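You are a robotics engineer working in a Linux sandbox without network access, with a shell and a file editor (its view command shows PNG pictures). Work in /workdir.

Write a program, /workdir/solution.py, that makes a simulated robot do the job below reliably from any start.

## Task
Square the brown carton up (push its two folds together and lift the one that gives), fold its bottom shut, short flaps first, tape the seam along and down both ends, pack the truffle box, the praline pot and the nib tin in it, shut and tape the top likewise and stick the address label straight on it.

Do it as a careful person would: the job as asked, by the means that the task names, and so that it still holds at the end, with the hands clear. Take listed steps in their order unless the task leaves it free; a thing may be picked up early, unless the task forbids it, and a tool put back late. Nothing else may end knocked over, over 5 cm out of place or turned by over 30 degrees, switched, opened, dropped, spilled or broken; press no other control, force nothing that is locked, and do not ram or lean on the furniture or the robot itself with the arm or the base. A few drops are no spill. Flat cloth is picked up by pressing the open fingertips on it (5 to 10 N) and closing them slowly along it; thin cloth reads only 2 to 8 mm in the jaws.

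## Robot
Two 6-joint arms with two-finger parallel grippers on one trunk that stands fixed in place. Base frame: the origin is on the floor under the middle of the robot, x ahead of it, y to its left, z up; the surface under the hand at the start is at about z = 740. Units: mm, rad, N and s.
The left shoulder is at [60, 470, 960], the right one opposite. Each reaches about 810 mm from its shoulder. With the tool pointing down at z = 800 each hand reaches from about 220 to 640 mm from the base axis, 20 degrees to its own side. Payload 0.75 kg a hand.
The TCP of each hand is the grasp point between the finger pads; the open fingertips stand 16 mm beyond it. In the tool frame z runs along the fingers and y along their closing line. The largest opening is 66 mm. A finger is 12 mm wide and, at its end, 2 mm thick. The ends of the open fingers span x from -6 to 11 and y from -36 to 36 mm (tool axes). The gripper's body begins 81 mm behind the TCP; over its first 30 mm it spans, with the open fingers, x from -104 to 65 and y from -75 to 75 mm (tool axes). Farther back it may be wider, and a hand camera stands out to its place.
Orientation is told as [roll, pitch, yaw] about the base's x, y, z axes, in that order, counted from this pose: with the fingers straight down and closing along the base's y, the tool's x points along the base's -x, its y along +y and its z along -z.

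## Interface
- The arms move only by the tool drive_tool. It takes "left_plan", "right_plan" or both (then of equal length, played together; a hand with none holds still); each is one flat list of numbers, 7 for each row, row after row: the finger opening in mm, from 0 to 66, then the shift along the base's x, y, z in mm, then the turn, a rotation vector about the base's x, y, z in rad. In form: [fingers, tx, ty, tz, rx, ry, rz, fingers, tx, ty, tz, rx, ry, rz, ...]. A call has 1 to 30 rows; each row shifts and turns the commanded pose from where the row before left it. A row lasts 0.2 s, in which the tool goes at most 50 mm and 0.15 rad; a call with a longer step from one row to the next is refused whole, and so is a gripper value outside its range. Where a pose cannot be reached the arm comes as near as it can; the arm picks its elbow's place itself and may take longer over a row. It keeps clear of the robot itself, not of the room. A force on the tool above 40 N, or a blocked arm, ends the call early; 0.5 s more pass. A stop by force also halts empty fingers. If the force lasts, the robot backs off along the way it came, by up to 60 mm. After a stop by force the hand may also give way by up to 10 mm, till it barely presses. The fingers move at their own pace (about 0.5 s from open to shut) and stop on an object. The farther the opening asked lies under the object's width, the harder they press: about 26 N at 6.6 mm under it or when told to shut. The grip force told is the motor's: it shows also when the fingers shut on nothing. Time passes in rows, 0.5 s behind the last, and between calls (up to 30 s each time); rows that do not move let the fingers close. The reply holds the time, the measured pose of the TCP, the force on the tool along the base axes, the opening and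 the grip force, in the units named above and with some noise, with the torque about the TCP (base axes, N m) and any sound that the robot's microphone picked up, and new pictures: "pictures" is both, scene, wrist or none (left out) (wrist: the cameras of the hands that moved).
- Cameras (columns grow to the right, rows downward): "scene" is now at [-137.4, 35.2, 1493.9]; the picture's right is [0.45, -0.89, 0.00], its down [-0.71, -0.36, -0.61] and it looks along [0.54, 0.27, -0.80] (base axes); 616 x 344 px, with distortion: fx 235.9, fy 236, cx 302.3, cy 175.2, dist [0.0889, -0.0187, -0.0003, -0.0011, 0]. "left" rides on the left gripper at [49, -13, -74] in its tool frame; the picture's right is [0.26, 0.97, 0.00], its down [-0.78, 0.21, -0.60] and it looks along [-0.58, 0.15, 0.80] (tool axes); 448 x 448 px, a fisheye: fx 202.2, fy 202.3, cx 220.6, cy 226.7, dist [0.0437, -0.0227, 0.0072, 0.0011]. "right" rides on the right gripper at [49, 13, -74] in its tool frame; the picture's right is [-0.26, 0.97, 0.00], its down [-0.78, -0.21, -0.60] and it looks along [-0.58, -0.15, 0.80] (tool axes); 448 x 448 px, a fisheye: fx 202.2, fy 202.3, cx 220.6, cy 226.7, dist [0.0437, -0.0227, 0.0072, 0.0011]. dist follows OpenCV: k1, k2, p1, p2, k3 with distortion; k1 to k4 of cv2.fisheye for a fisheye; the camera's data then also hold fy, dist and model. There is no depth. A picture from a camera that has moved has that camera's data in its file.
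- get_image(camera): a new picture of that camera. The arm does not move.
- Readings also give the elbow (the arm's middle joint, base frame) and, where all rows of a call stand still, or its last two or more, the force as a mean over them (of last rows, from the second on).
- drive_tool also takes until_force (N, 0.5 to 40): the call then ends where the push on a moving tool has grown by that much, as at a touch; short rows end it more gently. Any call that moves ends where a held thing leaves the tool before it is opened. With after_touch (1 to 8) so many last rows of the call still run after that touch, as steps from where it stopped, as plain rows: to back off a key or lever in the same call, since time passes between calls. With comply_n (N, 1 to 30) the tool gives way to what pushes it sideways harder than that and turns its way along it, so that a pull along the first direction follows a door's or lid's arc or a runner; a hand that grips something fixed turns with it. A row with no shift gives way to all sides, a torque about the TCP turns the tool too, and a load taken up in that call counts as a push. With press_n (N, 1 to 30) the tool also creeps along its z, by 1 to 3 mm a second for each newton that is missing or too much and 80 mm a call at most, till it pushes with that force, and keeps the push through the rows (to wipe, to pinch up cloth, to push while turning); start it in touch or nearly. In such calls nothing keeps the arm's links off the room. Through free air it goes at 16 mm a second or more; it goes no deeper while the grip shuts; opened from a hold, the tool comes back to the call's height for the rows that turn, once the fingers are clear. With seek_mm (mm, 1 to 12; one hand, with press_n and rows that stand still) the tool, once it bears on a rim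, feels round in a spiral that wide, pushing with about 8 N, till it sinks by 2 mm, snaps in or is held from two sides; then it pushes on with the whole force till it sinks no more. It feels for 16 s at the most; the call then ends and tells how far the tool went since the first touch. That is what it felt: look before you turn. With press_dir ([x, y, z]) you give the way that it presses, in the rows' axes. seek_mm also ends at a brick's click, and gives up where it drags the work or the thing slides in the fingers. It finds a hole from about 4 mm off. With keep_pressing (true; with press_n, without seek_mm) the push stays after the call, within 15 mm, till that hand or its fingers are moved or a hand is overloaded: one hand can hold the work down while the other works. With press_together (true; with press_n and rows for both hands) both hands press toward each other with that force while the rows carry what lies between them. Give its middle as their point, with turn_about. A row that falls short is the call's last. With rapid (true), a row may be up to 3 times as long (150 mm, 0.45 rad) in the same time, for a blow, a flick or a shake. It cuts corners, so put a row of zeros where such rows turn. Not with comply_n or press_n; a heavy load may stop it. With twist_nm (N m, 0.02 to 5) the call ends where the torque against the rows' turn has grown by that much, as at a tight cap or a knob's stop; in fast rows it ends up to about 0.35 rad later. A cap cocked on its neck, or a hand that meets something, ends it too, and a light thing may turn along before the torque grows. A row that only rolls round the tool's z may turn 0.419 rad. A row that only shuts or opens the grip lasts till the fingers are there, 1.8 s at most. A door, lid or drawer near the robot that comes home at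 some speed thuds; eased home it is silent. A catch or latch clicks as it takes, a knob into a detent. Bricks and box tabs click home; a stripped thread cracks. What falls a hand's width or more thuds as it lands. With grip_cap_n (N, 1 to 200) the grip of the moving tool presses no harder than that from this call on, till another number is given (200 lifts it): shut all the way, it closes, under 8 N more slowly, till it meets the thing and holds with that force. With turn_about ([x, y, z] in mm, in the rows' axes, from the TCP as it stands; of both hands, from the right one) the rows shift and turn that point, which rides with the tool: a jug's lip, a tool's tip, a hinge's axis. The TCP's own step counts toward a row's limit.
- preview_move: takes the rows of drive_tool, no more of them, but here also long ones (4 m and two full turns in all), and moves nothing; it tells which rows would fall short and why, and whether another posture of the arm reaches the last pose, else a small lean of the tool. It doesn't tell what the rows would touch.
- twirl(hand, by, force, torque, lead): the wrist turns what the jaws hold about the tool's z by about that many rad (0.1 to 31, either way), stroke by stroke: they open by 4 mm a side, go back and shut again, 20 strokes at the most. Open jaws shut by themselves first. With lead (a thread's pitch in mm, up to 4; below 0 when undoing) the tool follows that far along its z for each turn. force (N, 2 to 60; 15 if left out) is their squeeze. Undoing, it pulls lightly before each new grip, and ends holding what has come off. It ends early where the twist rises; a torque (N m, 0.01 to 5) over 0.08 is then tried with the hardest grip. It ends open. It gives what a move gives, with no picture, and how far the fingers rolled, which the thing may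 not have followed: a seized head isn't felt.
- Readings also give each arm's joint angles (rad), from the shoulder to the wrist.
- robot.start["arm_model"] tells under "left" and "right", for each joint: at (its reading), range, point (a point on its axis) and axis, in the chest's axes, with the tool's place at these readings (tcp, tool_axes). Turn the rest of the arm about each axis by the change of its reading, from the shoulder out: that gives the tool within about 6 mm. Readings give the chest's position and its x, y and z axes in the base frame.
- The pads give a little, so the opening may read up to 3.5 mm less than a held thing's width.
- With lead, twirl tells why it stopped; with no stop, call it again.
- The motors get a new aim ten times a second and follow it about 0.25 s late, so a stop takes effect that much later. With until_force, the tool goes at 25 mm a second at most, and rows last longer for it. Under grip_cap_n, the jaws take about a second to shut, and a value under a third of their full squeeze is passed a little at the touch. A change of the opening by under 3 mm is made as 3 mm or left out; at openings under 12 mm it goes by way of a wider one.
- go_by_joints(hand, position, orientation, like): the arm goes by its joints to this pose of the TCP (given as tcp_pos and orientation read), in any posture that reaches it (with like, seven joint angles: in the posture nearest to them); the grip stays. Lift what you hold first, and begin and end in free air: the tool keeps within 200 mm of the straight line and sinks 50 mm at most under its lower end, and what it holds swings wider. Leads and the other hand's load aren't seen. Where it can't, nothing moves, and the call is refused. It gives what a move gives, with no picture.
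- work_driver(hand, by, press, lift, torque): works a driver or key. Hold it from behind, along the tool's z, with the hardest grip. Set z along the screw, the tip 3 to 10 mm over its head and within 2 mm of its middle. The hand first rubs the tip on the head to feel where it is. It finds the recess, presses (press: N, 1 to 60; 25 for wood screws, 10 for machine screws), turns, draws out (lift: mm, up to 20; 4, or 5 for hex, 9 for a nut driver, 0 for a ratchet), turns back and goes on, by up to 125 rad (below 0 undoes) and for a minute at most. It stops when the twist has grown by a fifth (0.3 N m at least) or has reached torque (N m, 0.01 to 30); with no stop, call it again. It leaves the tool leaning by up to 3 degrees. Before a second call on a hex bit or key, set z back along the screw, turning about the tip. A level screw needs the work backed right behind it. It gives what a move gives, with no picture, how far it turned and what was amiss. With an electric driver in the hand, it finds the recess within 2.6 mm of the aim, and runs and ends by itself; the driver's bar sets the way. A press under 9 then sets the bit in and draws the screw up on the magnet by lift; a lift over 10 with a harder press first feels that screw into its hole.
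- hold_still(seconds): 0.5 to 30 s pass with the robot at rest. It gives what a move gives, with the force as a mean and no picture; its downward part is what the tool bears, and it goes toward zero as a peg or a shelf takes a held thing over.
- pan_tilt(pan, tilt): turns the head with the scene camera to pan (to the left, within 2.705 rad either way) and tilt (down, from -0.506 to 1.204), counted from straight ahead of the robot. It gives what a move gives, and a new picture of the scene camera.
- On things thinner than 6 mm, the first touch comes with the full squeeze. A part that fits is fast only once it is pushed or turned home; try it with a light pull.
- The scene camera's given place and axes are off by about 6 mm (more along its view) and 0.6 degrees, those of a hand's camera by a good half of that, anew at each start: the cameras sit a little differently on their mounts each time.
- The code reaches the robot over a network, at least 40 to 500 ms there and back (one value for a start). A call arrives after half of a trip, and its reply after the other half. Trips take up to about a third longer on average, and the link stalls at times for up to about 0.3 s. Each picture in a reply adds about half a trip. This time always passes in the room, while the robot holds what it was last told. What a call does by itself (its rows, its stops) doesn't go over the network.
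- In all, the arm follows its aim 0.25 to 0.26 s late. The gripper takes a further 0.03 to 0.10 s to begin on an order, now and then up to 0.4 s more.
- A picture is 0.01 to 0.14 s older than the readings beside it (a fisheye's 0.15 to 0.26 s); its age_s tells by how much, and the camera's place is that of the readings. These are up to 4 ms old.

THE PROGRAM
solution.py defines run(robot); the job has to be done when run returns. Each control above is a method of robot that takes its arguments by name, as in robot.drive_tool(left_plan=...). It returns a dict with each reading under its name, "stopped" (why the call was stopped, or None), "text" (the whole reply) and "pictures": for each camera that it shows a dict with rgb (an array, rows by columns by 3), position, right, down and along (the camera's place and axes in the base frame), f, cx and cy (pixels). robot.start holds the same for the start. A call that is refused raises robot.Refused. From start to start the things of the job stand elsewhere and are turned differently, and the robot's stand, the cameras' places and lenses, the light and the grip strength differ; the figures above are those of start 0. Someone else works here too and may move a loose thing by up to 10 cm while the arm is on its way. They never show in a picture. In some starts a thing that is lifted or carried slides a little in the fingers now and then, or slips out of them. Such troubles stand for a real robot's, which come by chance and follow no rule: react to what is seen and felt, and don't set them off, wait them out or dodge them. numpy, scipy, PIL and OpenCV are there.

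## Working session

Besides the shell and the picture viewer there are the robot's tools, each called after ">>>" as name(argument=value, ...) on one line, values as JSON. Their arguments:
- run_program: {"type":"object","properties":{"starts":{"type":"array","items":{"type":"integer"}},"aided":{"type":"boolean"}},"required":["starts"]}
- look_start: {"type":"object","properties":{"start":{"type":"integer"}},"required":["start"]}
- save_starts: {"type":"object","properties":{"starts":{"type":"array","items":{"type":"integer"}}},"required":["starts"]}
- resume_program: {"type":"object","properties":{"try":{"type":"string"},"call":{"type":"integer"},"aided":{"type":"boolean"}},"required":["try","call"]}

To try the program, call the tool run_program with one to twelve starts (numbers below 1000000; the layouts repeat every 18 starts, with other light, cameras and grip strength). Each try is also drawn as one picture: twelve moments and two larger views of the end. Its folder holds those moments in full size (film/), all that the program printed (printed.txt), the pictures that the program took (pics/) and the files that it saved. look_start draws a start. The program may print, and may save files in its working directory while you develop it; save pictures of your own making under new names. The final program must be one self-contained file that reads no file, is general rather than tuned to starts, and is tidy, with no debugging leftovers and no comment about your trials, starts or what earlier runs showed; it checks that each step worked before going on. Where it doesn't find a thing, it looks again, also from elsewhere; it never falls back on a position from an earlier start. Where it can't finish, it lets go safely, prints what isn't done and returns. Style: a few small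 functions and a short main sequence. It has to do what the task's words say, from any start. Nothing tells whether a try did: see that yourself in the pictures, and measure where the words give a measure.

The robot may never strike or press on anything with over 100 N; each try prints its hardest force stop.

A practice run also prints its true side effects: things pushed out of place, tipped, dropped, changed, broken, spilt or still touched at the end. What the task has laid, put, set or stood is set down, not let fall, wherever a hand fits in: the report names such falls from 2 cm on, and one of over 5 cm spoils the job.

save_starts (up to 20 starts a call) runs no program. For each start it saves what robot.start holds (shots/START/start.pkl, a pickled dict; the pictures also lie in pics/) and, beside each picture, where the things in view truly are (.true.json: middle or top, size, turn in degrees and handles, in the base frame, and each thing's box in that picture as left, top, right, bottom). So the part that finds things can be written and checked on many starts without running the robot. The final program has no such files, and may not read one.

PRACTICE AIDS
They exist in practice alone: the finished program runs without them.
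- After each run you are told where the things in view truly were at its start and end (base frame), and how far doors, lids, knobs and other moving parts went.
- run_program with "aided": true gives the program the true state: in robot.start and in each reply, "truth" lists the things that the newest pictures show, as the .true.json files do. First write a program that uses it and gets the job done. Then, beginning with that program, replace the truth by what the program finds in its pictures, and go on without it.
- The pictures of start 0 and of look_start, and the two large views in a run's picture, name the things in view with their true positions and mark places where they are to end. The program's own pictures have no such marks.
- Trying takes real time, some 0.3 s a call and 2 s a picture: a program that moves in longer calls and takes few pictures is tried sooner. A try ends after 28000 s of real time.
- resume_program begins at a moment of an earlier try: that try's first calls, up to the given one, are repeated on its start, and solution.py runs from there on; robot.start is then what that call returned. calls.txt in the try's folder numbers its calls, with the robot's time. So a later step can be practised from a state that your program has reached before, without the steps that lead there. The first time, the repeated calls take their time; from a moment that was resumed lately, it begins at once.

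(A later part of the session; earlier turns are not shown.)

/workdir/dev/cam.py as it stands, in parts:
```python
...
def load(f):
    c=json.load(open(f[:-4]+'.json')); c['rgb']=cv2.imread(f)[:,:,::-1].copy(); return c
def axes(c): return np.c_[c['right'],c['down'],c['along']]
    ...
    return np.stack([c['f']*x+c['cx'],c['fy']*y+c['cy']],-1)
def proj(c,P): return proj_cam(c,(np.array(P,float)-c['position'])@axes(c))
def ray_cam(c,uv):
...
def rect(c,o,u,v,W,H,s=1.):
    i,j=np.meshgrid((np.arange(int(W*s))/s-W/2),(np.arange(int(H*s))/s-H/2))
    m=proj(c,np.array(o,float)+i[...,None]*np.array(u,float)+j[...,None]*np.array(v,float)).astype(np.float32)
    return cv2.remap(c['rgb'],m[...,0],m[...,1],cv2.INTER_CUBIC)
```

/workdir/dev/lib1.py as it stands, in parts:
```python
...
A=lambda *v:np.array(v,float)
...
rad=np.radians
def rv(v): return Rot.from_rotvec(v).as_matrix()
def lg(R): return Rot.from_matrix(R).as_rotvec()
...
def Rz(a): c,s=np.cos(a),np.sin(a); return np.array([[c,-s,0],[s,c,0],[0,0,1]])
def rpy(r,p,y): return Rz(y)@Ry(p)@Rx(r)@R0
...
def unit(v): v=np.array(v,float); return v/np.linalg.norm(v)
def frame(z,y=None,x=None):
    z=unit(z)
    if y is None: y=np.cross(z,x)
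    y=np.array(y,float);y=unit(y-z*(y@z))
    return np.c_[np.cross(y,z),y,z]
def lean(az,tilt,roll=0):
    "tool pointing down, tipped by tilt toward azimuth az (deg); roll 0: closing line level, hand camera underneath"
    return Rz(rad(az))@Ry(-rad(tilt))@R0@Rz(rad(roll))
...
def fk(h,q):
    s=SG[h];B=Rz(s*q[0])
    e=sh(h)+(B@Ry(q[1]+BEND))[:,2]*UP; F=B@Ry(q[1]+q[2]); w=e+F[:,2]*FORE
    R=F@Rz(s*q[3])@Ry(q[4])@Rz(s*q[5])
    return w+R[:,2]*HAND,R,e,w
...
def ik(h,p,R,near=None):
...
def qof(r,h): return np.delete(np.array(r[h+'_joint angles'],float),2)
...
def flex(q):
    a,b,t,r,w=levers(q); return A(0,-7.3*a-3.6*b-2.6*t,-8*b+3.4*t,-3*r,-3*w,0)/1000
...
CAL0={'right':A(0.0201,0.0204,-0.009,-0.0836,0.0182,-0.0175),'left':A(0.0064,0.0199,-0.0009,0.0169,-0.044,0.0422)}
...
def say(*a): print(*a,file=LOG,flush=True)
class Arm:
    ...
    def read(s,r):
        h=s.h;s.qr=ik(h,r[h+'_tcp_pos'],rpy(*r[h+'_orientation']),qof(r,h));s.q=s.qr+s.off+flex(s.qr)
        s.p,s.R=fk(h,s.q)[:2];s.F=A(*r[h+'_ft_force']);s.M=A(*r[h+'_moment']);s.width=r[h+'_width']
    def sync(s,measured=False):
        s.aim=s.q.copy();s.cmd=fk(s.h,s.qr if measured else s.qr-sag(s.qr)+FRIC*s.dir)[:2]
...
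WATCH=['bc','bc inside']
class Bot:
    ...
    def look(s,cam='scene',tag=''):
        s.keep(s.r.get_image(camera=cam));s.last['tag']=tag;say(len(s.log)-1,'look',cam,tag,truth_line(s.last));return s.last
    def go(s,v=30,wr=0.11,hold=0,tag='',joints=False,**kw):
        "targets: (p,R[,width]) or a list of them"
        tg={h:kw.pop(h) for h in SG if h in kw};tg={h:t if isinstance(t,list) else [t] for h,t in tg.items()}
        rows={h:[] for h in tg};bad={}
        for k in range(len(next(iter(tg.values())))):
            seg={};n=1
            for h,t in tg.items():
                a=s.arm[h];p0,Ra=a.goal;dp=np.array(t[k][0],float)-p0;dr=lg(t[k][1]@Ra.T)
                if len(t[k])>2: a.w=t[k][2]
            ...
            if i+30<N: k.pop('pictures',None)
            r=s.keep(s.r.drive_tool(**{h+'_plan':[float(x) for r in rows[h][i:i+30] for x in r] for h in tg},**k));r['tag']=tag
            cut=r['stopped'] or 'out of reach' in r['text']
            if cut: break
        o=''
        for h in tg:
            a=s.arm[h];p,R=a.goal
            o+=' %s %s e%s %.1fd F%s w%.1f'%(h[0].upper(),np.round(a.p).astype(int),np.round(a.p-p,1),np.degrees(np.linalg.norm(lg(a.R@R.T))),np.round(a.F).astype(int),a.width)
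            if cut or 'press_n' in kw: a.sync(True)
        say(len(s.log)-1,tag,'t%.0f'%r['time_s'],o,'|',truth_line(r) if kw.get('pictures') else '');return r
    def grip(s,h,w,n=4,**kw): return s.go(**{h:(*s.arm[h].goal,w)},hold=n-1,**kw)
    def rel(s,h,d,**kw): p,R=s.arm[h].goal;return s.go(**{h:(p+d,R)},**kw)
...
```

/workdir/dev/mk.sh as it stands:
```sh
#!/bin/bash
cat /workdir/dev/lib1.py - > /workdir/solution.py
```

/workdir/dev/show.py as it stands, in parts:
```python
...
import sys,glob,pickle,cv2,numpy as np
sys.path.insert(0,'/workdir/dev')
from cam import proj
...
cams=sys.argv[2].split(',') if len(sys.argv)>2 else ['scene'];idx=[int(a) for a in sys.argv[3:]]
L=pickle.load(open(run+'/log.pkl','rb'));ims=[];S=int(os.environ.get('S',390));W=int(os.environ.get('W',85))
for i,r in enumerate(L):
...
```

View /tmp/m.png

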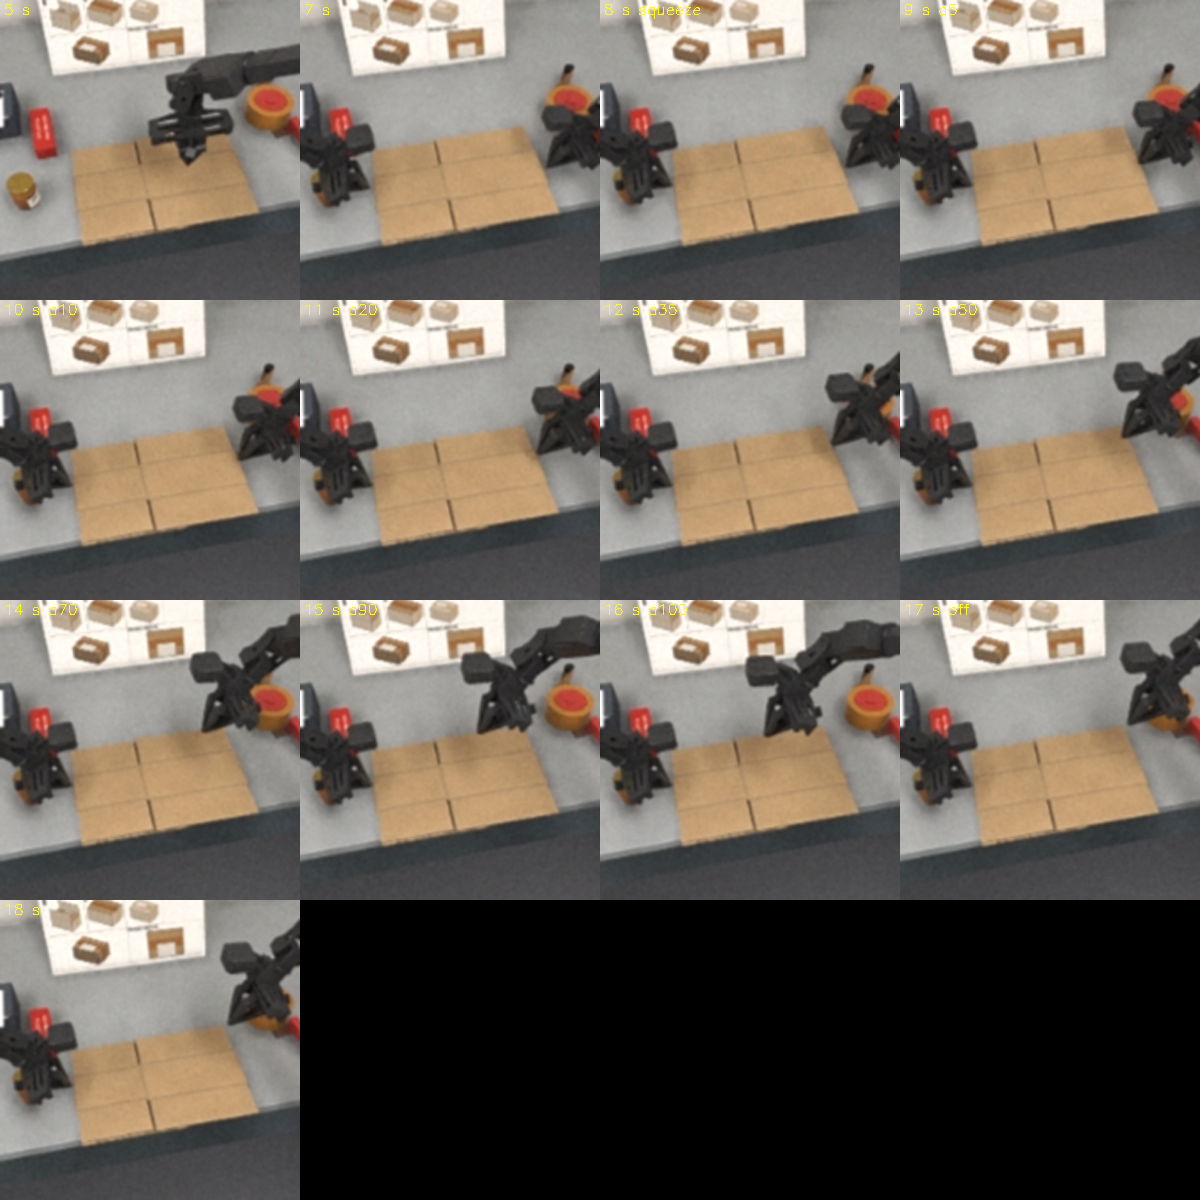

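```bash
cd /workdir; python3 - <<'EOF'
s=open('dev/lib1.py').read()
s=s.replace("joints=False,**kw","joints=False,free=True,**kw")
s=s.replace("a.sync(True)\n","a.sync(True)\n            elif free is True or free==h: a.cmd=(a.cmd[0]+.8*(a.p-p),rv(.6*lg(a.R@R.T))@a.cmd[1])\n")
open('dev/lib1.py','w').write(s)
EOF
cat > dev/e1.py <<'EOF'
def tip(p,R,*w): return (A(*p)-16*R[:,2],R,*w)
def main(b):
    b.r.pan_tilt(pan=-0.2,tilt=0.95)
    D=lean(90,0,90)
    b.go(right=(A(460,-180,830),D,66),left=(A(330,150,950),lean(-90,5),66),tag='over',joints=True)
    b.go(right=(A(460,-180,775),D),v=15,hold=2)
    b.go(right=(A(460,-180,764),D),v=4,hold=2,free=False)
    b.go(right=(A(350,-190,764),D),v=15,tag='drag',free=False)
    b.go(right=(A(350,-190,850),D),pictures='scene')
    t=b.T['brown carton back wall'];c=A(*t['pivot']);say(t)
    u=unit((A(*t['centre'])-c)*A(1,1,0));c[2]=740
    RL=lean(-90,5);RR=lean(90,30)
    lf=c+u*370
    b.go(right=tip(c-u*20+Z*50,RR),left=tip(lf+u*15+Z*100,RL),tag='near',joints=True)
    b.go(right=tip(c-u*15+Z*15,RR),left=tip(lf+u*15+Z*15,RL),v=10,hold=2)
    b.go(right=tip(c-u*15+Z*5,RR),left=tip(lf+u*15+Z*2,RL),v=4,hold=2)
    b.go(right=tip(c+u*0+Z*5,RR),left=tip(lf+u*5+Z*2,RL),v=4,hold=2,pictures='both',tag='squeeze',free=False)
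    for a in(5,10,20,35,50,70,90,100):
        k=147*(1-np.cos(rad(a)))
        b.go(right=tip(c+u*(2+k*.2)+Z*(147*np.sin(rad(a))-4),RR),left=tip(lf+u*(5-k*.8)+Z*4,lean(-90,5+min(k,90)*.55)),v=6,pictures='scene',tag='a%d'%a,free=False)
    b.rel('right',-u*60,v=15,pictures='scene',tag='off')
    b.r.hold_still(seconds=5);b.look()
EOF
dev/mk.sh < dev/e1.py
```

```text
(no output)
```

>>> run_program(starts=[0], aided=true)

```text
start 0: the program ran to its end; ended at 44 s after 21 calls; force stops 0; side effects: order box right is still touched; order box back is still touched; order box left is still touched; picture: runs/009_start0/film.png
truly, at the start (base frame, mm): truffle box middle [578.0, 88.0, 757.0], turned 3.0 degrees; brown carton inside top [438.0, -55.0, 818.0], turned -90.0 degrees; praline pot middle [405.0, 134.0, 773.0], turned 6.0 degrees; nib tin middle [380.0, 346.0, 776.0], turned 5.0 degrees; address label middle [615.0, 200.0, 815.0], turned -90.0 degrees; brown carton left bottom flap middle [398.0, -20.0, 748.0], turned to 0.0 degrees (shut 90.0, open 0.0); brown carton front bottom flap middle [394.0, -55.0, 742.0], turned to 0.0 degrees (shut 90.0, open 0.0); brown carton back bottom flap middle [394.0, -205.0, 751.0], turned to 0.0 degrees (shut 90.0, open 0.0); brown carton left wall middle [480.0, -20.0, 748.0], turned to 2.0 degrees (shut 90.0, open 0.0); brown carton back wall middle [480.0, -205.0, 751.0], turned to 178.0 degrees (shut 90.0, open 0.0); brown carton left top flap middle [562.0, -20.0, 748.0], turned to 0.0 degrees (shut 90.0, open 0.0); brown carton front top flap middle [566.0, -55.0, 742.0], turned to 0.0 degrees (shut 90.0, open 0.0)
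truly, at the end (base frame, mm): brown carton middle [399.0, -187.0, 745.0], turned -88.0 degrees; truffle box middle [578.0, 88.0, 757.0], turned 3.0 degrees; brown carton inside top [357.0, -191.0, 822.0], turned -88.0 degrees; praline pot middle [417.0, 137.0, 773.0], turned 8.0 degrees; nib tin middle [380.0, 346.0, 776.0], turned 5.0 degrees; address label middle [615.0, 200.0, 815.0], turned -90.0 degrees; brown carton left wall middle [396.0, -98.0, 823.0], turned to 74.6 degrees (shut 90.0, open 0.0); brown carton right wall middle [404.0, -321.0, 815.0], turned to 74.6 degrees (shut 90.0, open 0.0); brown carton right bottom flap middle [322.0, -324.0, 815.0], turned to 0.2 degrees (shut 90.0, open 0.0); brown carton left top flap middle [479.0, -95.0, 823.0], turned to 0.0 degrees (shut 90.0, open 0.0); brown carton left bottom flap middle [314.0, -100.0, 823.0], turned to 0.0 degrees (shut 90.0, open 0.0); brown carton back wall middle [401.0, -231.0, 892.0], turned to 105.4 degrees (shut 90.0, open 0.0); brown carton back bottom flap middle [315.0, -234.0, 892.0], turned to 0.0 degrees (shut 90.0, open 0.0); brown carton right top flap middle [486.0, -318.0, 815.0], turned to -0.0 degrees (shut 90.0, open 0.0); brown carton front top flap middle [486.0, -184.0, 746.0], turned to 1.3 degrees (shut 90.0, open 0.0); brown carton front bottom flap middle [313.0, -190.0, 745.0], turned to 0.3 degrees (shut 90.0, open 0.0)
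truly, parts that move: brown carton left bottom flap turns from 90 (shut) to 0 (open) degrees: 0 at the start, 0 to 0 on the way, 0 at the end; brown carton front bottom flap turns from 90 (shut) to 0 (open) degrees: 0 at the start, 0 to 0.3 on the way, 0.3 at the end; brown carton back bottom flap turns from 90 (shut) to 0 (open) degrees: 0 at the start, 0 to 0 on the way, 0 at the end; brown carton left wall turns from 90 (shut) to 0 (open) degrees: 2 at the start, 2 to 97.3 on the way, 74.6 at the end; brown carton back wall turns from 90 (shut) to 0 (open) degrees: 178 at the start, 82.7 to 178 on the way, 105.4 at the end; brown carton left top flap turns from 90 (shut) to 0 (open) degrees: 0 at the start, 0 to 0 on the way, 0 at the end; brown carton front top flap turns from 90 (shut) to 0 (open) degrees: 0 at the start, 0 to 1.3 on the way, 1.3 at the end; brown carton back top flap turns from 90 (shut) to 0 (open) degrees: 0 at the start, 0 to 0 on the way, 0 at the end
```

```bash
cd /workdir; cat $(ls -d runs/* | tail -1)/log.txt; S=300 python3 dev/show.py - scene,right
```

```text
1 over t5  L [331 149 948] e[ 0.5 -1.5 -2.2] 0.5d F[0 0 1] w66.0 R [ 461 -180  827] e[ 1.1  0.1 -2.5] 0.5d F[0 0 2] w66.0 | 
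2  t7  R [ 459 -180  772] e[-0.8 -0.1 -2.9] 0.2d F[0 0 3] w66.0 | 
3  t9  R [ 459 -180  769] e[-0.7  0.   4.8] 0.6d F[-7 -4 12] w65.5 | 
4 drag t11  R [ 355 -189  768] e[5.2 1.3 4.4] 0.9d F[ 6  4 -1] w66.0 | 
5  t12  R [ 351 -190  852] e[ 0.8 -0.3  2.2] 0.4d F[ 0  0 -5] w66.0 | bw=178 bbf=0 btf=0 fbf=0 lw=2 lbf=0 ftf=0 ltf=0 bc inside [339 -63 818] y-91 t
{'name': 'brown carton back wall', 'centre': [379.0, -214.0, 751.0], 'moves': 'turns', 'axis': [-1.0, 0.02, 0.0], 'pivot': [377.0, -324.0, 749.0], 'now': 178.0, 'shut_open': [90.0, 0.0]}
6 near t18  L [383  64 853] e[-1.   1.9 -2.5] 0.4d F[-6  6  1] w66.0 R [ 377 -352  804] e[ 0.   0.4 -0.2] 0.6d F[ 6  0 -4] w66.0 | 
7  t21  L [383  62 769] e[-1.1 -0.4 -2.1] 0.3d F[0 1 3] w66.0 R [ 374 -348  766] e[-2.4 -1.1 -2.9] 0.6d F[-3 -1  3] w66.0 | 
8  t23  L [383  62 758] e[-1.1 -0.4 -0.1] 0.3d F[0 0 2] w66.0 R [ 378 -347  759] e[ 1.2 -0.1  0.5] 0.4d F[-4 -1  3] w66.0 | 
9 squeeze t25  L [386  53 758] e[1.8 0.6 0.2] 0.3d F[-6  7  1] w66.0 R [ 379 -332  759] e[ 2.   0.4 -0. ] 0.5d F[ 0 -2  2] w66.0 | lw=2 rw=2 ltf=0 lbf=0 rtf=-0 rbf=-0 bw=178 ftf=0 fbf=0 btf=0 bc [380 -58 742] y-90 t0 bc inside [338 -57 818] y-90 t
10 a5 t26  L [385  53 758] e[ 1.5  1.3 -1.9] 0.6d F[ 1 -1 -4] w66.0 R [ 380 -331  764] e[ 3.3 -0.8  1.1] 0.9d F[ 4  0 -4] w66.0 | lw=2 rw=2 lbf=0 ltf=0 rtf=-0 rbf=-0 bw=178 fbf=0 ftf=0 btf=0 bc [381 -57 742] y-90 t0 bc inside [339 -56 819] y-90 t
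11 a10 t27  L [387  53 758] e[ 3.7  2.  -1.8] 0.7d F[ 7 -8 -4] w66.0 R [ 378 -331  775] e[ 1.2 -1.2  0. ] 0.5d F[ 2 -1 -6] w66.0 | lw=2 rw=2 ltf=0 lbf=0 rbf=-0 bw=178 rtf=-0 ftf=0 fbf=0 bbf=0 bc [381 -57 746] y-90 t2 bc inside [339 -55 823] y-90 t
12 a20 t28  L [388  52 756] e[ 4.5  5.1 -4. ] 0.9d F[ 7 -6 -4] w66.0 R [ 379 -330  801] e[ 2.4 -2.3  0.7] 0.9d F[ 2 -2 -5] w66.0 | lw=2 rw=2 ltf=0 lbf=0 rbf=-0 bw=178 rtf=-0 ftf=0 fbf=0 bbf=0 bc [382 -59 753] y-90 t6 bc inside [340 -51 830] y-90 t
13 a35 t30  L [394  47 755] e[10.6 11.5 -4.2] 1.3d F[ 6  1 -2] w66.0 R [ 382 -332  835] e[ 5.2 -7.5  1.1] 1.5d F[ 0 -6 -4] w66.0 | lw=2 rw=2 ltf=0 lbf=0 rbf=-0 bw=178 rtf=-0 ftf=0 fbf=0 bbf=0 bc [388 -65 764] y-90 t11 bc inside [346 -49 839] y-90 t
14 a50 t32  L [404  35 756] e[20.5 17.3 -1.4] 1.5d F[0 8 5] w66.0 R [ 384 -334  865] e[  7.1 -14.9   2.6] 2.1d F[ 1 -8 -3] w66.0 | lw=20 rw=20 ltf=0 rbf=-0 lbf=0 bw=160 rtf=-0 bbf=0 ftf=0 fbf=0 bc [397 -80 761] y-91 t9 bc inside [355 -68 837] y-91 t
15 a70 t34  L [399  -5 755] e[16.4  8.9  1.9] 1.8d F[2 4 4] w65.8 R [ 382 -314  892] e[ 4.6 -3.4  4.4] 1.3d F[ 0 -2 -3] w66.0 | lw=66 rw=66 rbf=0 ltf=0 lbf=0 bw=114 rtf=-0 bbf=0 ftf=1 fbf=0 bc [ 395 -125  745] y-90 t2 bc inside [ 354 -127  823] y-90 t
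16 a90 t36  L [404 -40 755] e[22.6 13.7  1.4] 2.4d F[-5 14  8] w65.8 R [ 383 -304  906] e[ 5.7 -3.2  9. ] 2.0d F[ 0 -3  3] w66.0 | lw=85 rw=85 rbf=0 ltf=0 lbf=0 bw=95 bbf=0 rtf=-0 ftf=1 fbf=0 bc [ 402 -160  746] y-89 t2 bc inside [ 360 -164  822] y-89 t
17 a100 t37  L [407 -59 755] e[25.3 14.6  1.5] 2.8d F[-6 15  9] w65.8 R [ 384 -292  906] e[ 6.6  3.5 11.8] 2.3d F[-3 -2 15] w66.0 | lw=97 rw=97 ltf=0 rbf=1 lbf=0 bw=83 bbf=0 rtf=-0 ftf=1 fbf=0 bc [ 404 -180  746] y-89 t2 bc inside [ 362 -184  822] y-89 t
18 off t38  R [ 379 -356  899] e[ 2.5 -0.1  4.8] 1.0d F[ 6  0 -3] w66.0 | lw=74 rw=74 rbf=0 ltf=0 lbf=0 bw=106 bbf=0 rtf=-0 ftf=1 fbf=0 bc [ 402 -185  745] y-88 t2 bc inside [ 360 -188  822] y-88 t
   >> taken
19 look scene  lw=75 rw=75 rbf=0 ltf=0 lbf=0 bw=105 bbf=0 rtf=-0 ftf=1 fbf=0 bc [ 399 -187  745] y-88 t2 bc inside [ 357 -191  822] y-88 t
```

View /tmp/m.png

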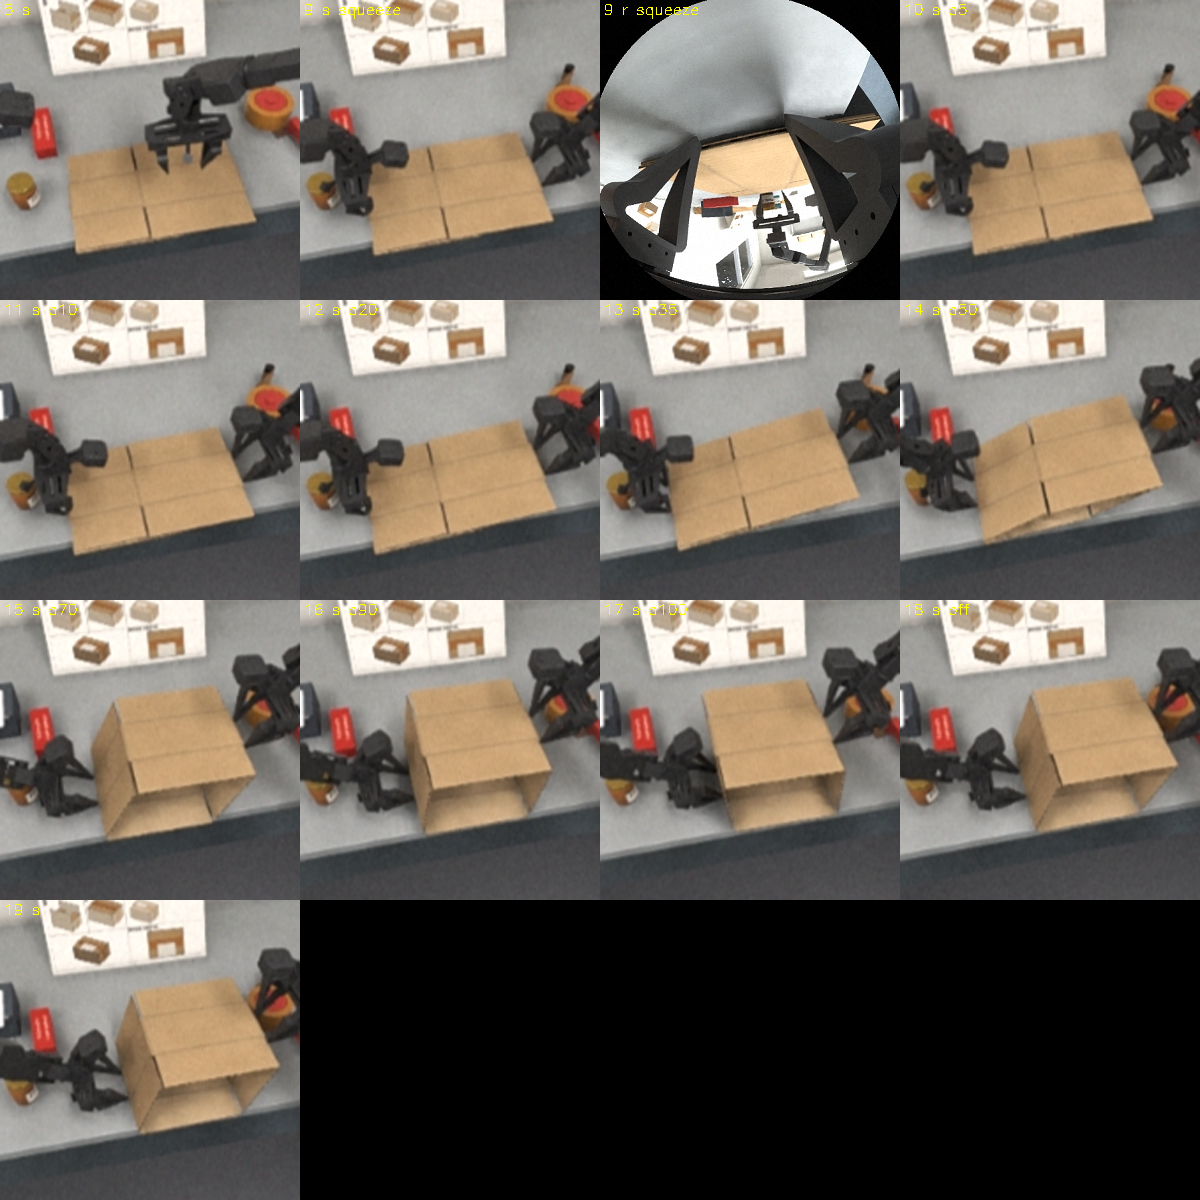

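```bash
cd /workdir
cat > dev/tc.py <<'EOF'
import sys; sys.path.insert(0,'/workdir/dev')
from lib1 import *
from cam import *
import glob
MOUNT={'right':(rad(A(-.08,-.01,-.08)),A(-2.67,5.05,2.48)),'left':(rad(A(.43,-.05,-.05)),A(1.98,2.14,-5.29))}
def toolcam(r,h):
    c=dict(r['pictures'][h]);p0,Ra=A(*r[h+'_tcp_pos']),rpy(*r[h+'_orientation'])
    c['position']=Ra.T@(c['position']-p0)+MOUNT[h][1];c['right'],c['down'],c['along']=(rv(MOUNT[h][0])@Ra.T@axes(c)).T;return c
def truecam(r,h):
    if h=='scene': return r['pictures'][h]
    c=toolcam(r,h);q=ik(h,r[h+'_tcp_pos'],rpy(*r[h+'_orientation']),qof(r,h));p,R=fk(h,q+CAL0[h]+flex(q))[:2]
    c['position']=p+R@c['position'];c['right'],c['down'],c['along']=(R@axes(c)).T;return c
def log(n): return pickle.load(open(sorted(glob.glob('/workdir/runs/%s*'%n))[-1]+'/log.pkl','rb'))
def grid(im,W,H,s,step=20):
    im=np.ascontiguousarray(im)
    for a in range(-1000,1000,step):
        i=int((a+W/2)*s);j=int((H/2-a)*s)
        for b in range(-1000,1000,step): cv2.circle(im,(i,int((H/2-b)*s)),1,(0,255,0),-1)
        if a%(2*step)==0: cv2.putText(im,str(a),(i-10,10),0,.35,(0,0,255));cv2.putText(im,str(a),(0,j+3),0,.35,(0,0,255))
    return im
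EOF
python3 - <<'EOF'
import sys; sys.path.insert(0,'/workdir/dev')
from tc import *
L=log('004');u=Rz(rad(10))[:,0];v=Rz(rad(10))[:,1]
ims=[grid(rect(truecam(L[i],'right'),[504,-466,z],u,-v,340,160,2.2),340,160,2.2) for i,z in((8,793),(8,742),(12,793),(12,742),(9,783),(9,742))]
cv2.imwrite('/tmp/m.png',np.vstack([np.hstack(ims[i:i+2]) for i in(0,2,4)])[:,:,::-1])
EOF
```

```text
(no output)
```

View /tmp/m.png

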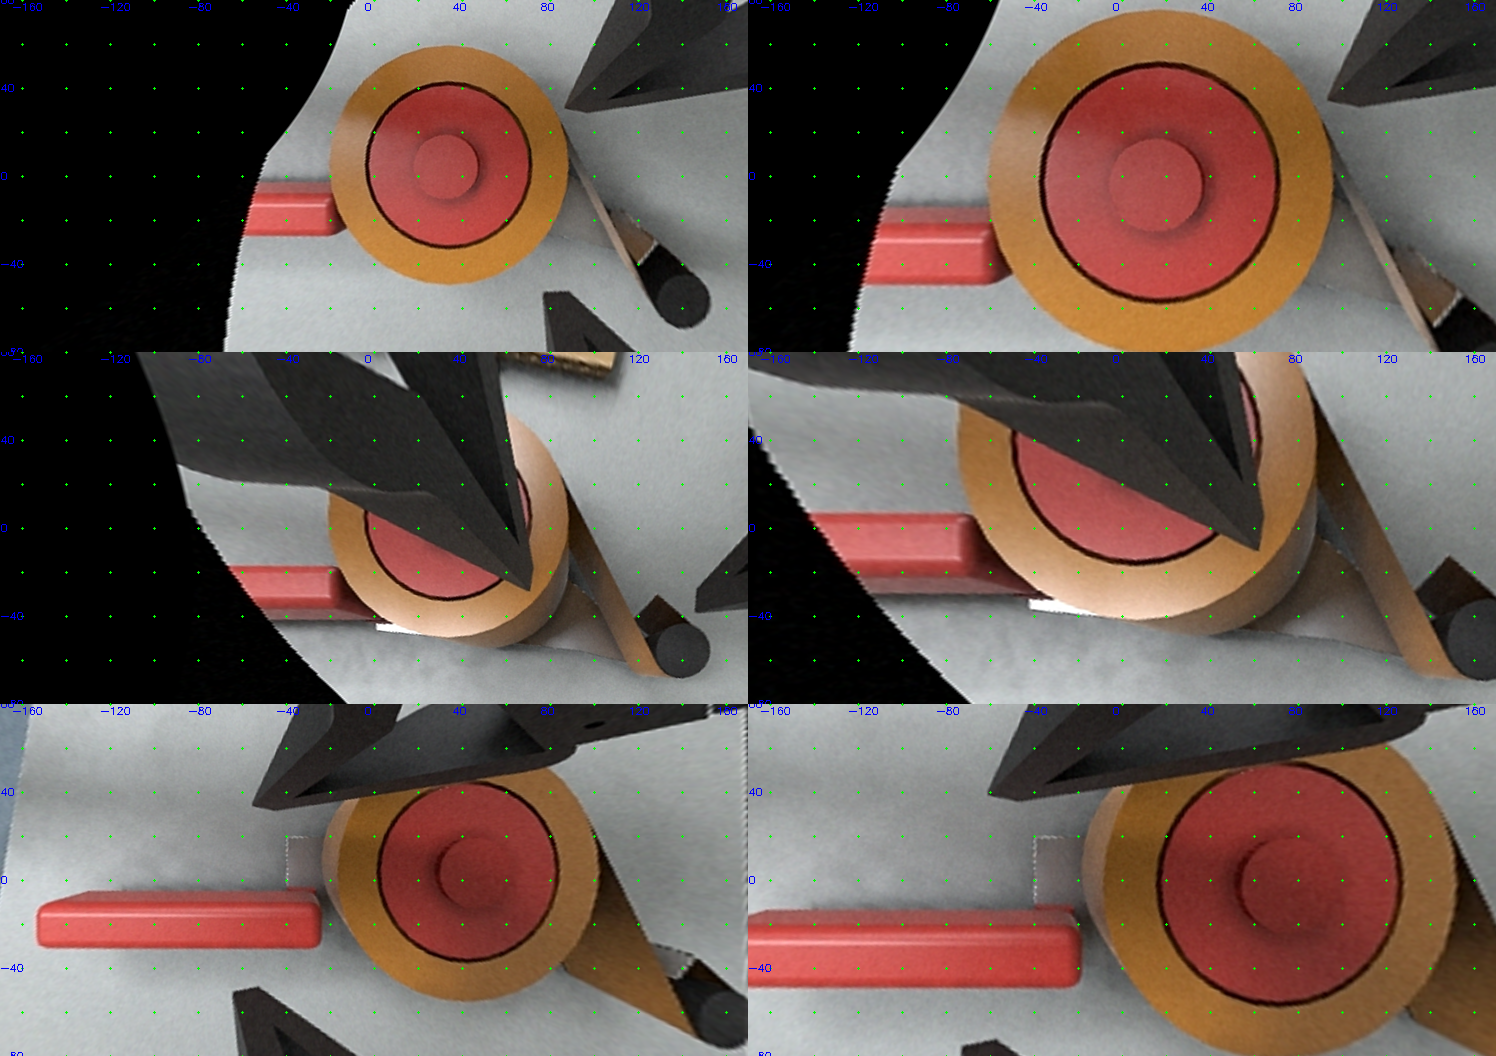

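```bash
cd /workdir
cat > dev/e2.py <<'EOF'
WATCH[:]=['red tape gun','bc inside']
ROLLER=A(-186.5,-34,-7)
def tip(p,R,*w): return (A(*p)-16*R[:,2],R,*w)
def gun(p,al,phi):
    R=frame(Rz(rad(al))[:,0],x=Z)@Rz(rad(phi));return (A(*p)-R@ROLLER,R)
def main(b):
    b.r.pan_tilt(pan=-0.2,tilt=0.9)
    G=Rz(rad(10));g=A(504,-466,762)+G@A(-45,-17,0);D=rpy(0,0,rad(10))
    b.go(right=(g+Z*100,D,50),left=(A(330,150,950),lean(-90,5),66),tag='over',joints=True)
    b.go(right=(g+Z*20,D),v=15,hold=2)
    b.go(right=(g,D),v=5,hold=2,pictures='wrist')
    b.grip('right',0,pictures='both',tag='grip',free=False);say(b.last['right_finger_force'])
    b.rel('right',Z*60,v=8,hold=3,pictures='both',tag='lift',free=False);say(b.R.M)
    b.rel('right',Z*150,v=20,hold=3,pictures='both',tag='lift');say(b.R.M)
    b.go(right=gun(A(480,-290,830),0,0),joints=True,wr=.08,hold=2,pictures='both',tag='upright');say(b.R.M,b.R.q)
    b.go(left=tip(A(400,0,860),lean(-60,10)))
    b.go(left=tip(A(400,0,760),lean(-60,10)),v=15)
    b.go(left=tip(A(400,0,747),lean(-60,10)),v=4,free=False)
    b.go(right=gun(A(480,-290,785),0,20),v=15,hold=2,pictures='both',tag='above')
    for z in(770,765,760,755):
        b.go(right=gun(A(480,-290,z),0,20),v=4,hold=2,free=False);say(b.R.M)
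    for y in(-270,-240,-200,-160):
        b.go(right=gun(A(480,y,755),0,20),v=8,hold=2,free=False,pictures='both',tag='y%d'%y);say(b.R.M)
    b.go(right=gun(A(480,-140,810),0,20),v=8,hold=2,free=False,pictures='both',tag='up');say(b.R.M)
EOF
dev/mk.sh < dev/e2.py; python3 - <<'EOF'
import sys; sys.path.insert(0,'/workdir/dev')
from lib1 import *
exec(open('/workdir/dev/e2.py').read())
for al in(0,20,45,70):
  for phi in(0,45):
    p,R=gun(A(430,-150,860),al,phi);print(al,phi,p,ik('right',p,R))
EOF
```

```text
0 0 [ 437.  -184.  1046.5] [ 1.02  0.18  2.12 -1.96  1.17 -0.77]
0 45 [ 437.   -305.92  967.83] [ 0.75  0.2   2.52 -2.35  1.27  0.49]
20 0 [ 448.21 -179.56 1046.5 ] [ 0.84  0.08  2.26 -2.49  0.88 -0.45]
20 45 [ 489.9  -294.12  967.83] [ 0.42  0.25  2.43 -3.06  1.11  0.75]
45 0 [ 458.99 -169.09 1046.5 ] [0.55 0.09 2.24 2.81 0.79 0.24]
45 45 [ 545.2  -255.3   967.83] [0.21 0.41 2.1  2.47 1.06 1.16]
70 0 [ 464.34 -155.05 1046.5 ] [0.36 0.24 2.03 2.07 1.04 0.74]
70 45 [ 578.91 -196.75  967.83] [0.19 0.65 1.62 1.94 1.17 1.58]
```

```bash
cd /workdir; sed -i 's/,0,20)/,0,-20)/' dev/e2.py; dev/mk.sh < dev/e2.py
```

```text
(no output)
```

>>> run_program(starts=[0], aided=true)

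```text
start 0: the program ran to its end; ended at 50 s after 22 calls; force stops 0; side effects: order box left bottom is still touched; order gun is still touched; picture: runs/010_start0/film.png
truly, at the start (base frame, mm): truffle box middle [578.0, 88.0, 757.0], turned 3.0 degrees; brown carton inside top [438.0, -55.0, 818.0], turned -90.0 degrees; praline pot middle [405.0, 134.0, 773.0], turned 6.0 degrees; nib tin middle [380.0, 346.0, 776.0], turned 5.0 degrees; address label middle [615.0, 200.0, 815.0], turned -90.0 degrees; brown carton left bottom flap middle [398.0, -20.0, 748.0], turned to 0.0 degrees (shut 90.0, open 0.0); brown carton front bottom flap middle [394.0, -55.0, 742.0], turned to 0.0 degrees (shut 90.0, open 0.0); brown carton back bottom flap middle [394.0, -205.0, 751.0], turned to 0.0 degrees (shut 90.0, open 0.0); brown carton left wall middle [480.0, -20.0, 748.0], turned to 2.0 degrees (shut 90.0, open 0.0); brown carton back wall middle [480.0, -205.0, 751.0], turned to 178.0 degrees (shut 90.0, open 0.0); brown carton left top flap middle [562.0, -20.0, 748.0], turned to 0.0 degrees (shut 90.0, open 0.0); brown carton front top flap middle [566.0, -55.0, 742.0], turned to 0.0 degrees (shut 90.0, open 0.0)
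truly, at the end (base frame, mm): truffle box middle [578.0, 88.0, 757.0], turned 3.0 degrees; brown carton inside top [441.0, -55.0, 819.0], turned -91.0 degrees; praline pot middle [405.0, 134.0, 773.0], turned 6.0 degrees; nib tin middle [380.0, 346.0, 776.0], turned 5.0 degrees; address label middle [615.0, 200.0, 815.0], turned -90.0 degrees; brown carton left bottom flap middle [402.0, -19.0, 748.0], turned to 0.4 degrees (shut 90.0, open 0.0); brown carton front bottom flap middle [397.0, -54.0, 742.0], turned to -0.0 degrees (shut 90.0, open 0.0); red tape gun middle [514.0, -136.0, 954.0], turned -25.0 degrees; brown carton left wall middle [484.0, -20.0, 748.0], turned to 2.0 degrees (shut 90.0, open 0.0); brown carton left top flap middle [566.0, -22.0, 748.0], turned to 0.0 degrees (shut 90.0, open 0.0); brown carton front top flap middle [570.0, -57.0, 742.0], turned to 0.0 degrees (shut 90.0, open 0.0); brown carton back bottom flap middle [395.0, -204.0, 751.0], turned to 0.0 degrees (shut 90.0, open 0.0); brown carton back wall middle [481.0, -205.0, 751.0], turned to 178.0 degrees (shut 90.0, open 0.0); brown carton back top flap middle [567.0, -207.0, 751.0], turned to 0.0 degrees (shut 90.0, open 0.0); label feeder middle [641.0, 200.0, 777.0], turned -90.0 degrees; leaflet middle [889.0, -160.0, 873.0], turned -90.0 degrees
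truly, parts that move: brown carton left bottom flap turns from 90 (shut) to 0 (open) degrees: 0 at the start, 0 to 0.4 on the way, 0.4 at the end; brown carton front bottom flap turns from 90 (shut) to 0 (open) degrees: 0 at the start, 0 to 0 on the way, -0 at the end; brown carton back bottom flap turns from 90 (shut) to 0 (open) degrees: 0 at the start, 0 to 0 on the way, 0 at the end; brown carton left wall turns from 90 (shut) to 0 (open) degrees: 2 at the start, 2 to 2 on the way, 2 at the end; brown carton back wall turns from 90 (shut) to 0 (open) degrees: 178 at the start, 178 to 178 on the way, 178 at the end; brown carton left top flap turns from 90 (shut) to 0 (open) degrees: 0 at the start, 0 to 0 on the way, 0 at the end; brown carton front top flap turns from 90 (shut) to 0 (open) degrees: 0 at the start, 0 to 0 on the way, 0 at the end; brown carton back top flap turns from 90 (shut) to 0 (open) degrees: 0 at the start, 0 to 0 on the way, 0 at the end
```

```bash
cd /workdir; cat $(ls -d runs/* | tail -1)/log.txt | sed 's/[a-z]*[wf]=-\?[0-9]* //g'; S=300 N=6 C=[480,-260,880] python3 dev/show.py - scene,right
```

```text
1 over t6  L [331 149 949] e[ 1.3 -0.8 -1.4] 0.7d F[ 2 -1  2] w66.0 R [ 464 -492  860] e[ 1.4 -1.5 -2. ] 0.5d F[ 7 -1 -2] w49.9 | 
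2  t8  R [ 460 -490  779] e[-2.4  0.5 -3.3] 0.2d F[0 1 2] w49.9 | 
3  t10  R [ 459 -490  760] e[-3.6  0.7 -2.5] 0.7d F[-4  0  3] w49.9 | red tape gun [ 504 -466  769] y10 t0 bc inside [438 -55 818] y-90 t
4 grip t11  R [ 461 -491  759] e[-2.1 -0.  -2.7] 0.6d F[-6  0  1] w21.8 | red tape gun [ 505 -461  769] y9 t0 bc inside [438 -55 818] y-90 t
25.8
5 lift t14  R [ 465 -492  822] e[ 2.2 -1.2 -0.3] 0.3d F[ 2  0 -8] w21.6 | red tape gun [ 509 -460  813] y10 t19 bc inside [438 -55 818] y-90 t
[-0.07 -0.01 -0.04]
6 lift t17  R [ 466 -491  972] e[ 3.1 -0.9  0.2] 0.3d F[ 1  0 -8] w21.6 | red tape gun [ 507 -460  947] y10 t37 bc inside [438 -55 818] y-90 t
[-0.11  0.1  -0.02]
8 upright t26  R [ 491 -322 1015] e[ 3.5  1.9 -1.7] 1.4d F[ 6  4 -8] w21.6 | red tape gun [ 515 -334  969] y1 t125 bc inside [438 -55 818] y-90 t
[ 0.1   0.07 -0.12] [ 0.57  0.09  2.38 -2.45  0.99 -0.41]
9  t28  L [397   4 871] e[-1.5  1.6 -5. ] 0.4d F[-7 10 -1] w66.0 | 
10  t30  L [400   0 778] e[ 1.7 -2.6  1.8] 0.4d F[ 1 -2  3] w66.0 | 
11  t31  L [398   2 763] e[-1.1 -0.8  0.6] 0.1d F[ 1 -2  4] w66.0 | 
12 above t34  R [ 487 -259  969] e[-0.4 -0.4 -2.7] 1.1d F[-4 -4  0] w21.6 | red tape gun [ 512 -285  932] y-24 t123 bc inside [438 -55 819] y-90 t
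13  t35  R [ 487 -258  958] e[0.4 0.3 1. ] 0.3d F[-1 -1 -1] w21.6 | 
[0.19 0.36 0.  ]
14  t37  R [ 487 -258  953] e[0.2 0.5 1.1] 0.4d F[-2 -2 -1] w21.6 | 
[0.18 0.34 0.  ]
15  t38  R [ 487 -257  948] e[0.2 0.8 1.5] 0.3d F[-1 -1  0] w21.6 | 
[ 0.24  0.33 -0.02]
16  t40  R [ 487 -258  942] e[-0.   0.5  0. ] 0.3d F[-2 -2  0] w21.6 | 
[0.16 0.29 0.13]
17 y-270 t41  R [ 487 -240  941] e[-0.3 -1.7 -1.2] 0.3d F[-4 -4 -2] w21.6 | red tape gun [ 513 -267  904] y-24 t124 bc inside [438 -55 819] y-90 t
[0.15 0.   0.01]
18 y-240 t43  R [ 487 -209  941] e[-0.3 -0.4 -1.3] 0.1d F[-4 -4 -1] w21.6 | red tape gun [ 513 -236  903] y-25 t124 bc inside [438 -55 819] y-90 t
[ 0.15 -0.01 -0.01]
19 y-200 t45  R [ 486 -169  940] e[-0.8 -0.6 -1.9] 0.3d F[-3 -4 -2] w21.6 | red tape gun [ 513 -196  902] y-24 t124 bc inside [438 -55 819] y-90 t
[0.21 0.04 0.05]
20 y-160 t47  R [ 486 -132  939] e[-0.8 -4.2 -2.7] 0.7d F[-5 -8 -2] w21.6 | red tape gun [ 512 -160  901] y-26 t123 bc inside [440 -55 818] y-91 t
[0.1  0.13 0.18]
21 up t50  R [ 488 -109  993] e[ 0.9 -0.4 -4.1] 0.2d F[  1   2 -10] w21.6 | red tape gun [ 514 -136  954] y-25 t124 bc inside [441 -55 819] y-91 t
[ 0.14 -0.03 -0.03]
```

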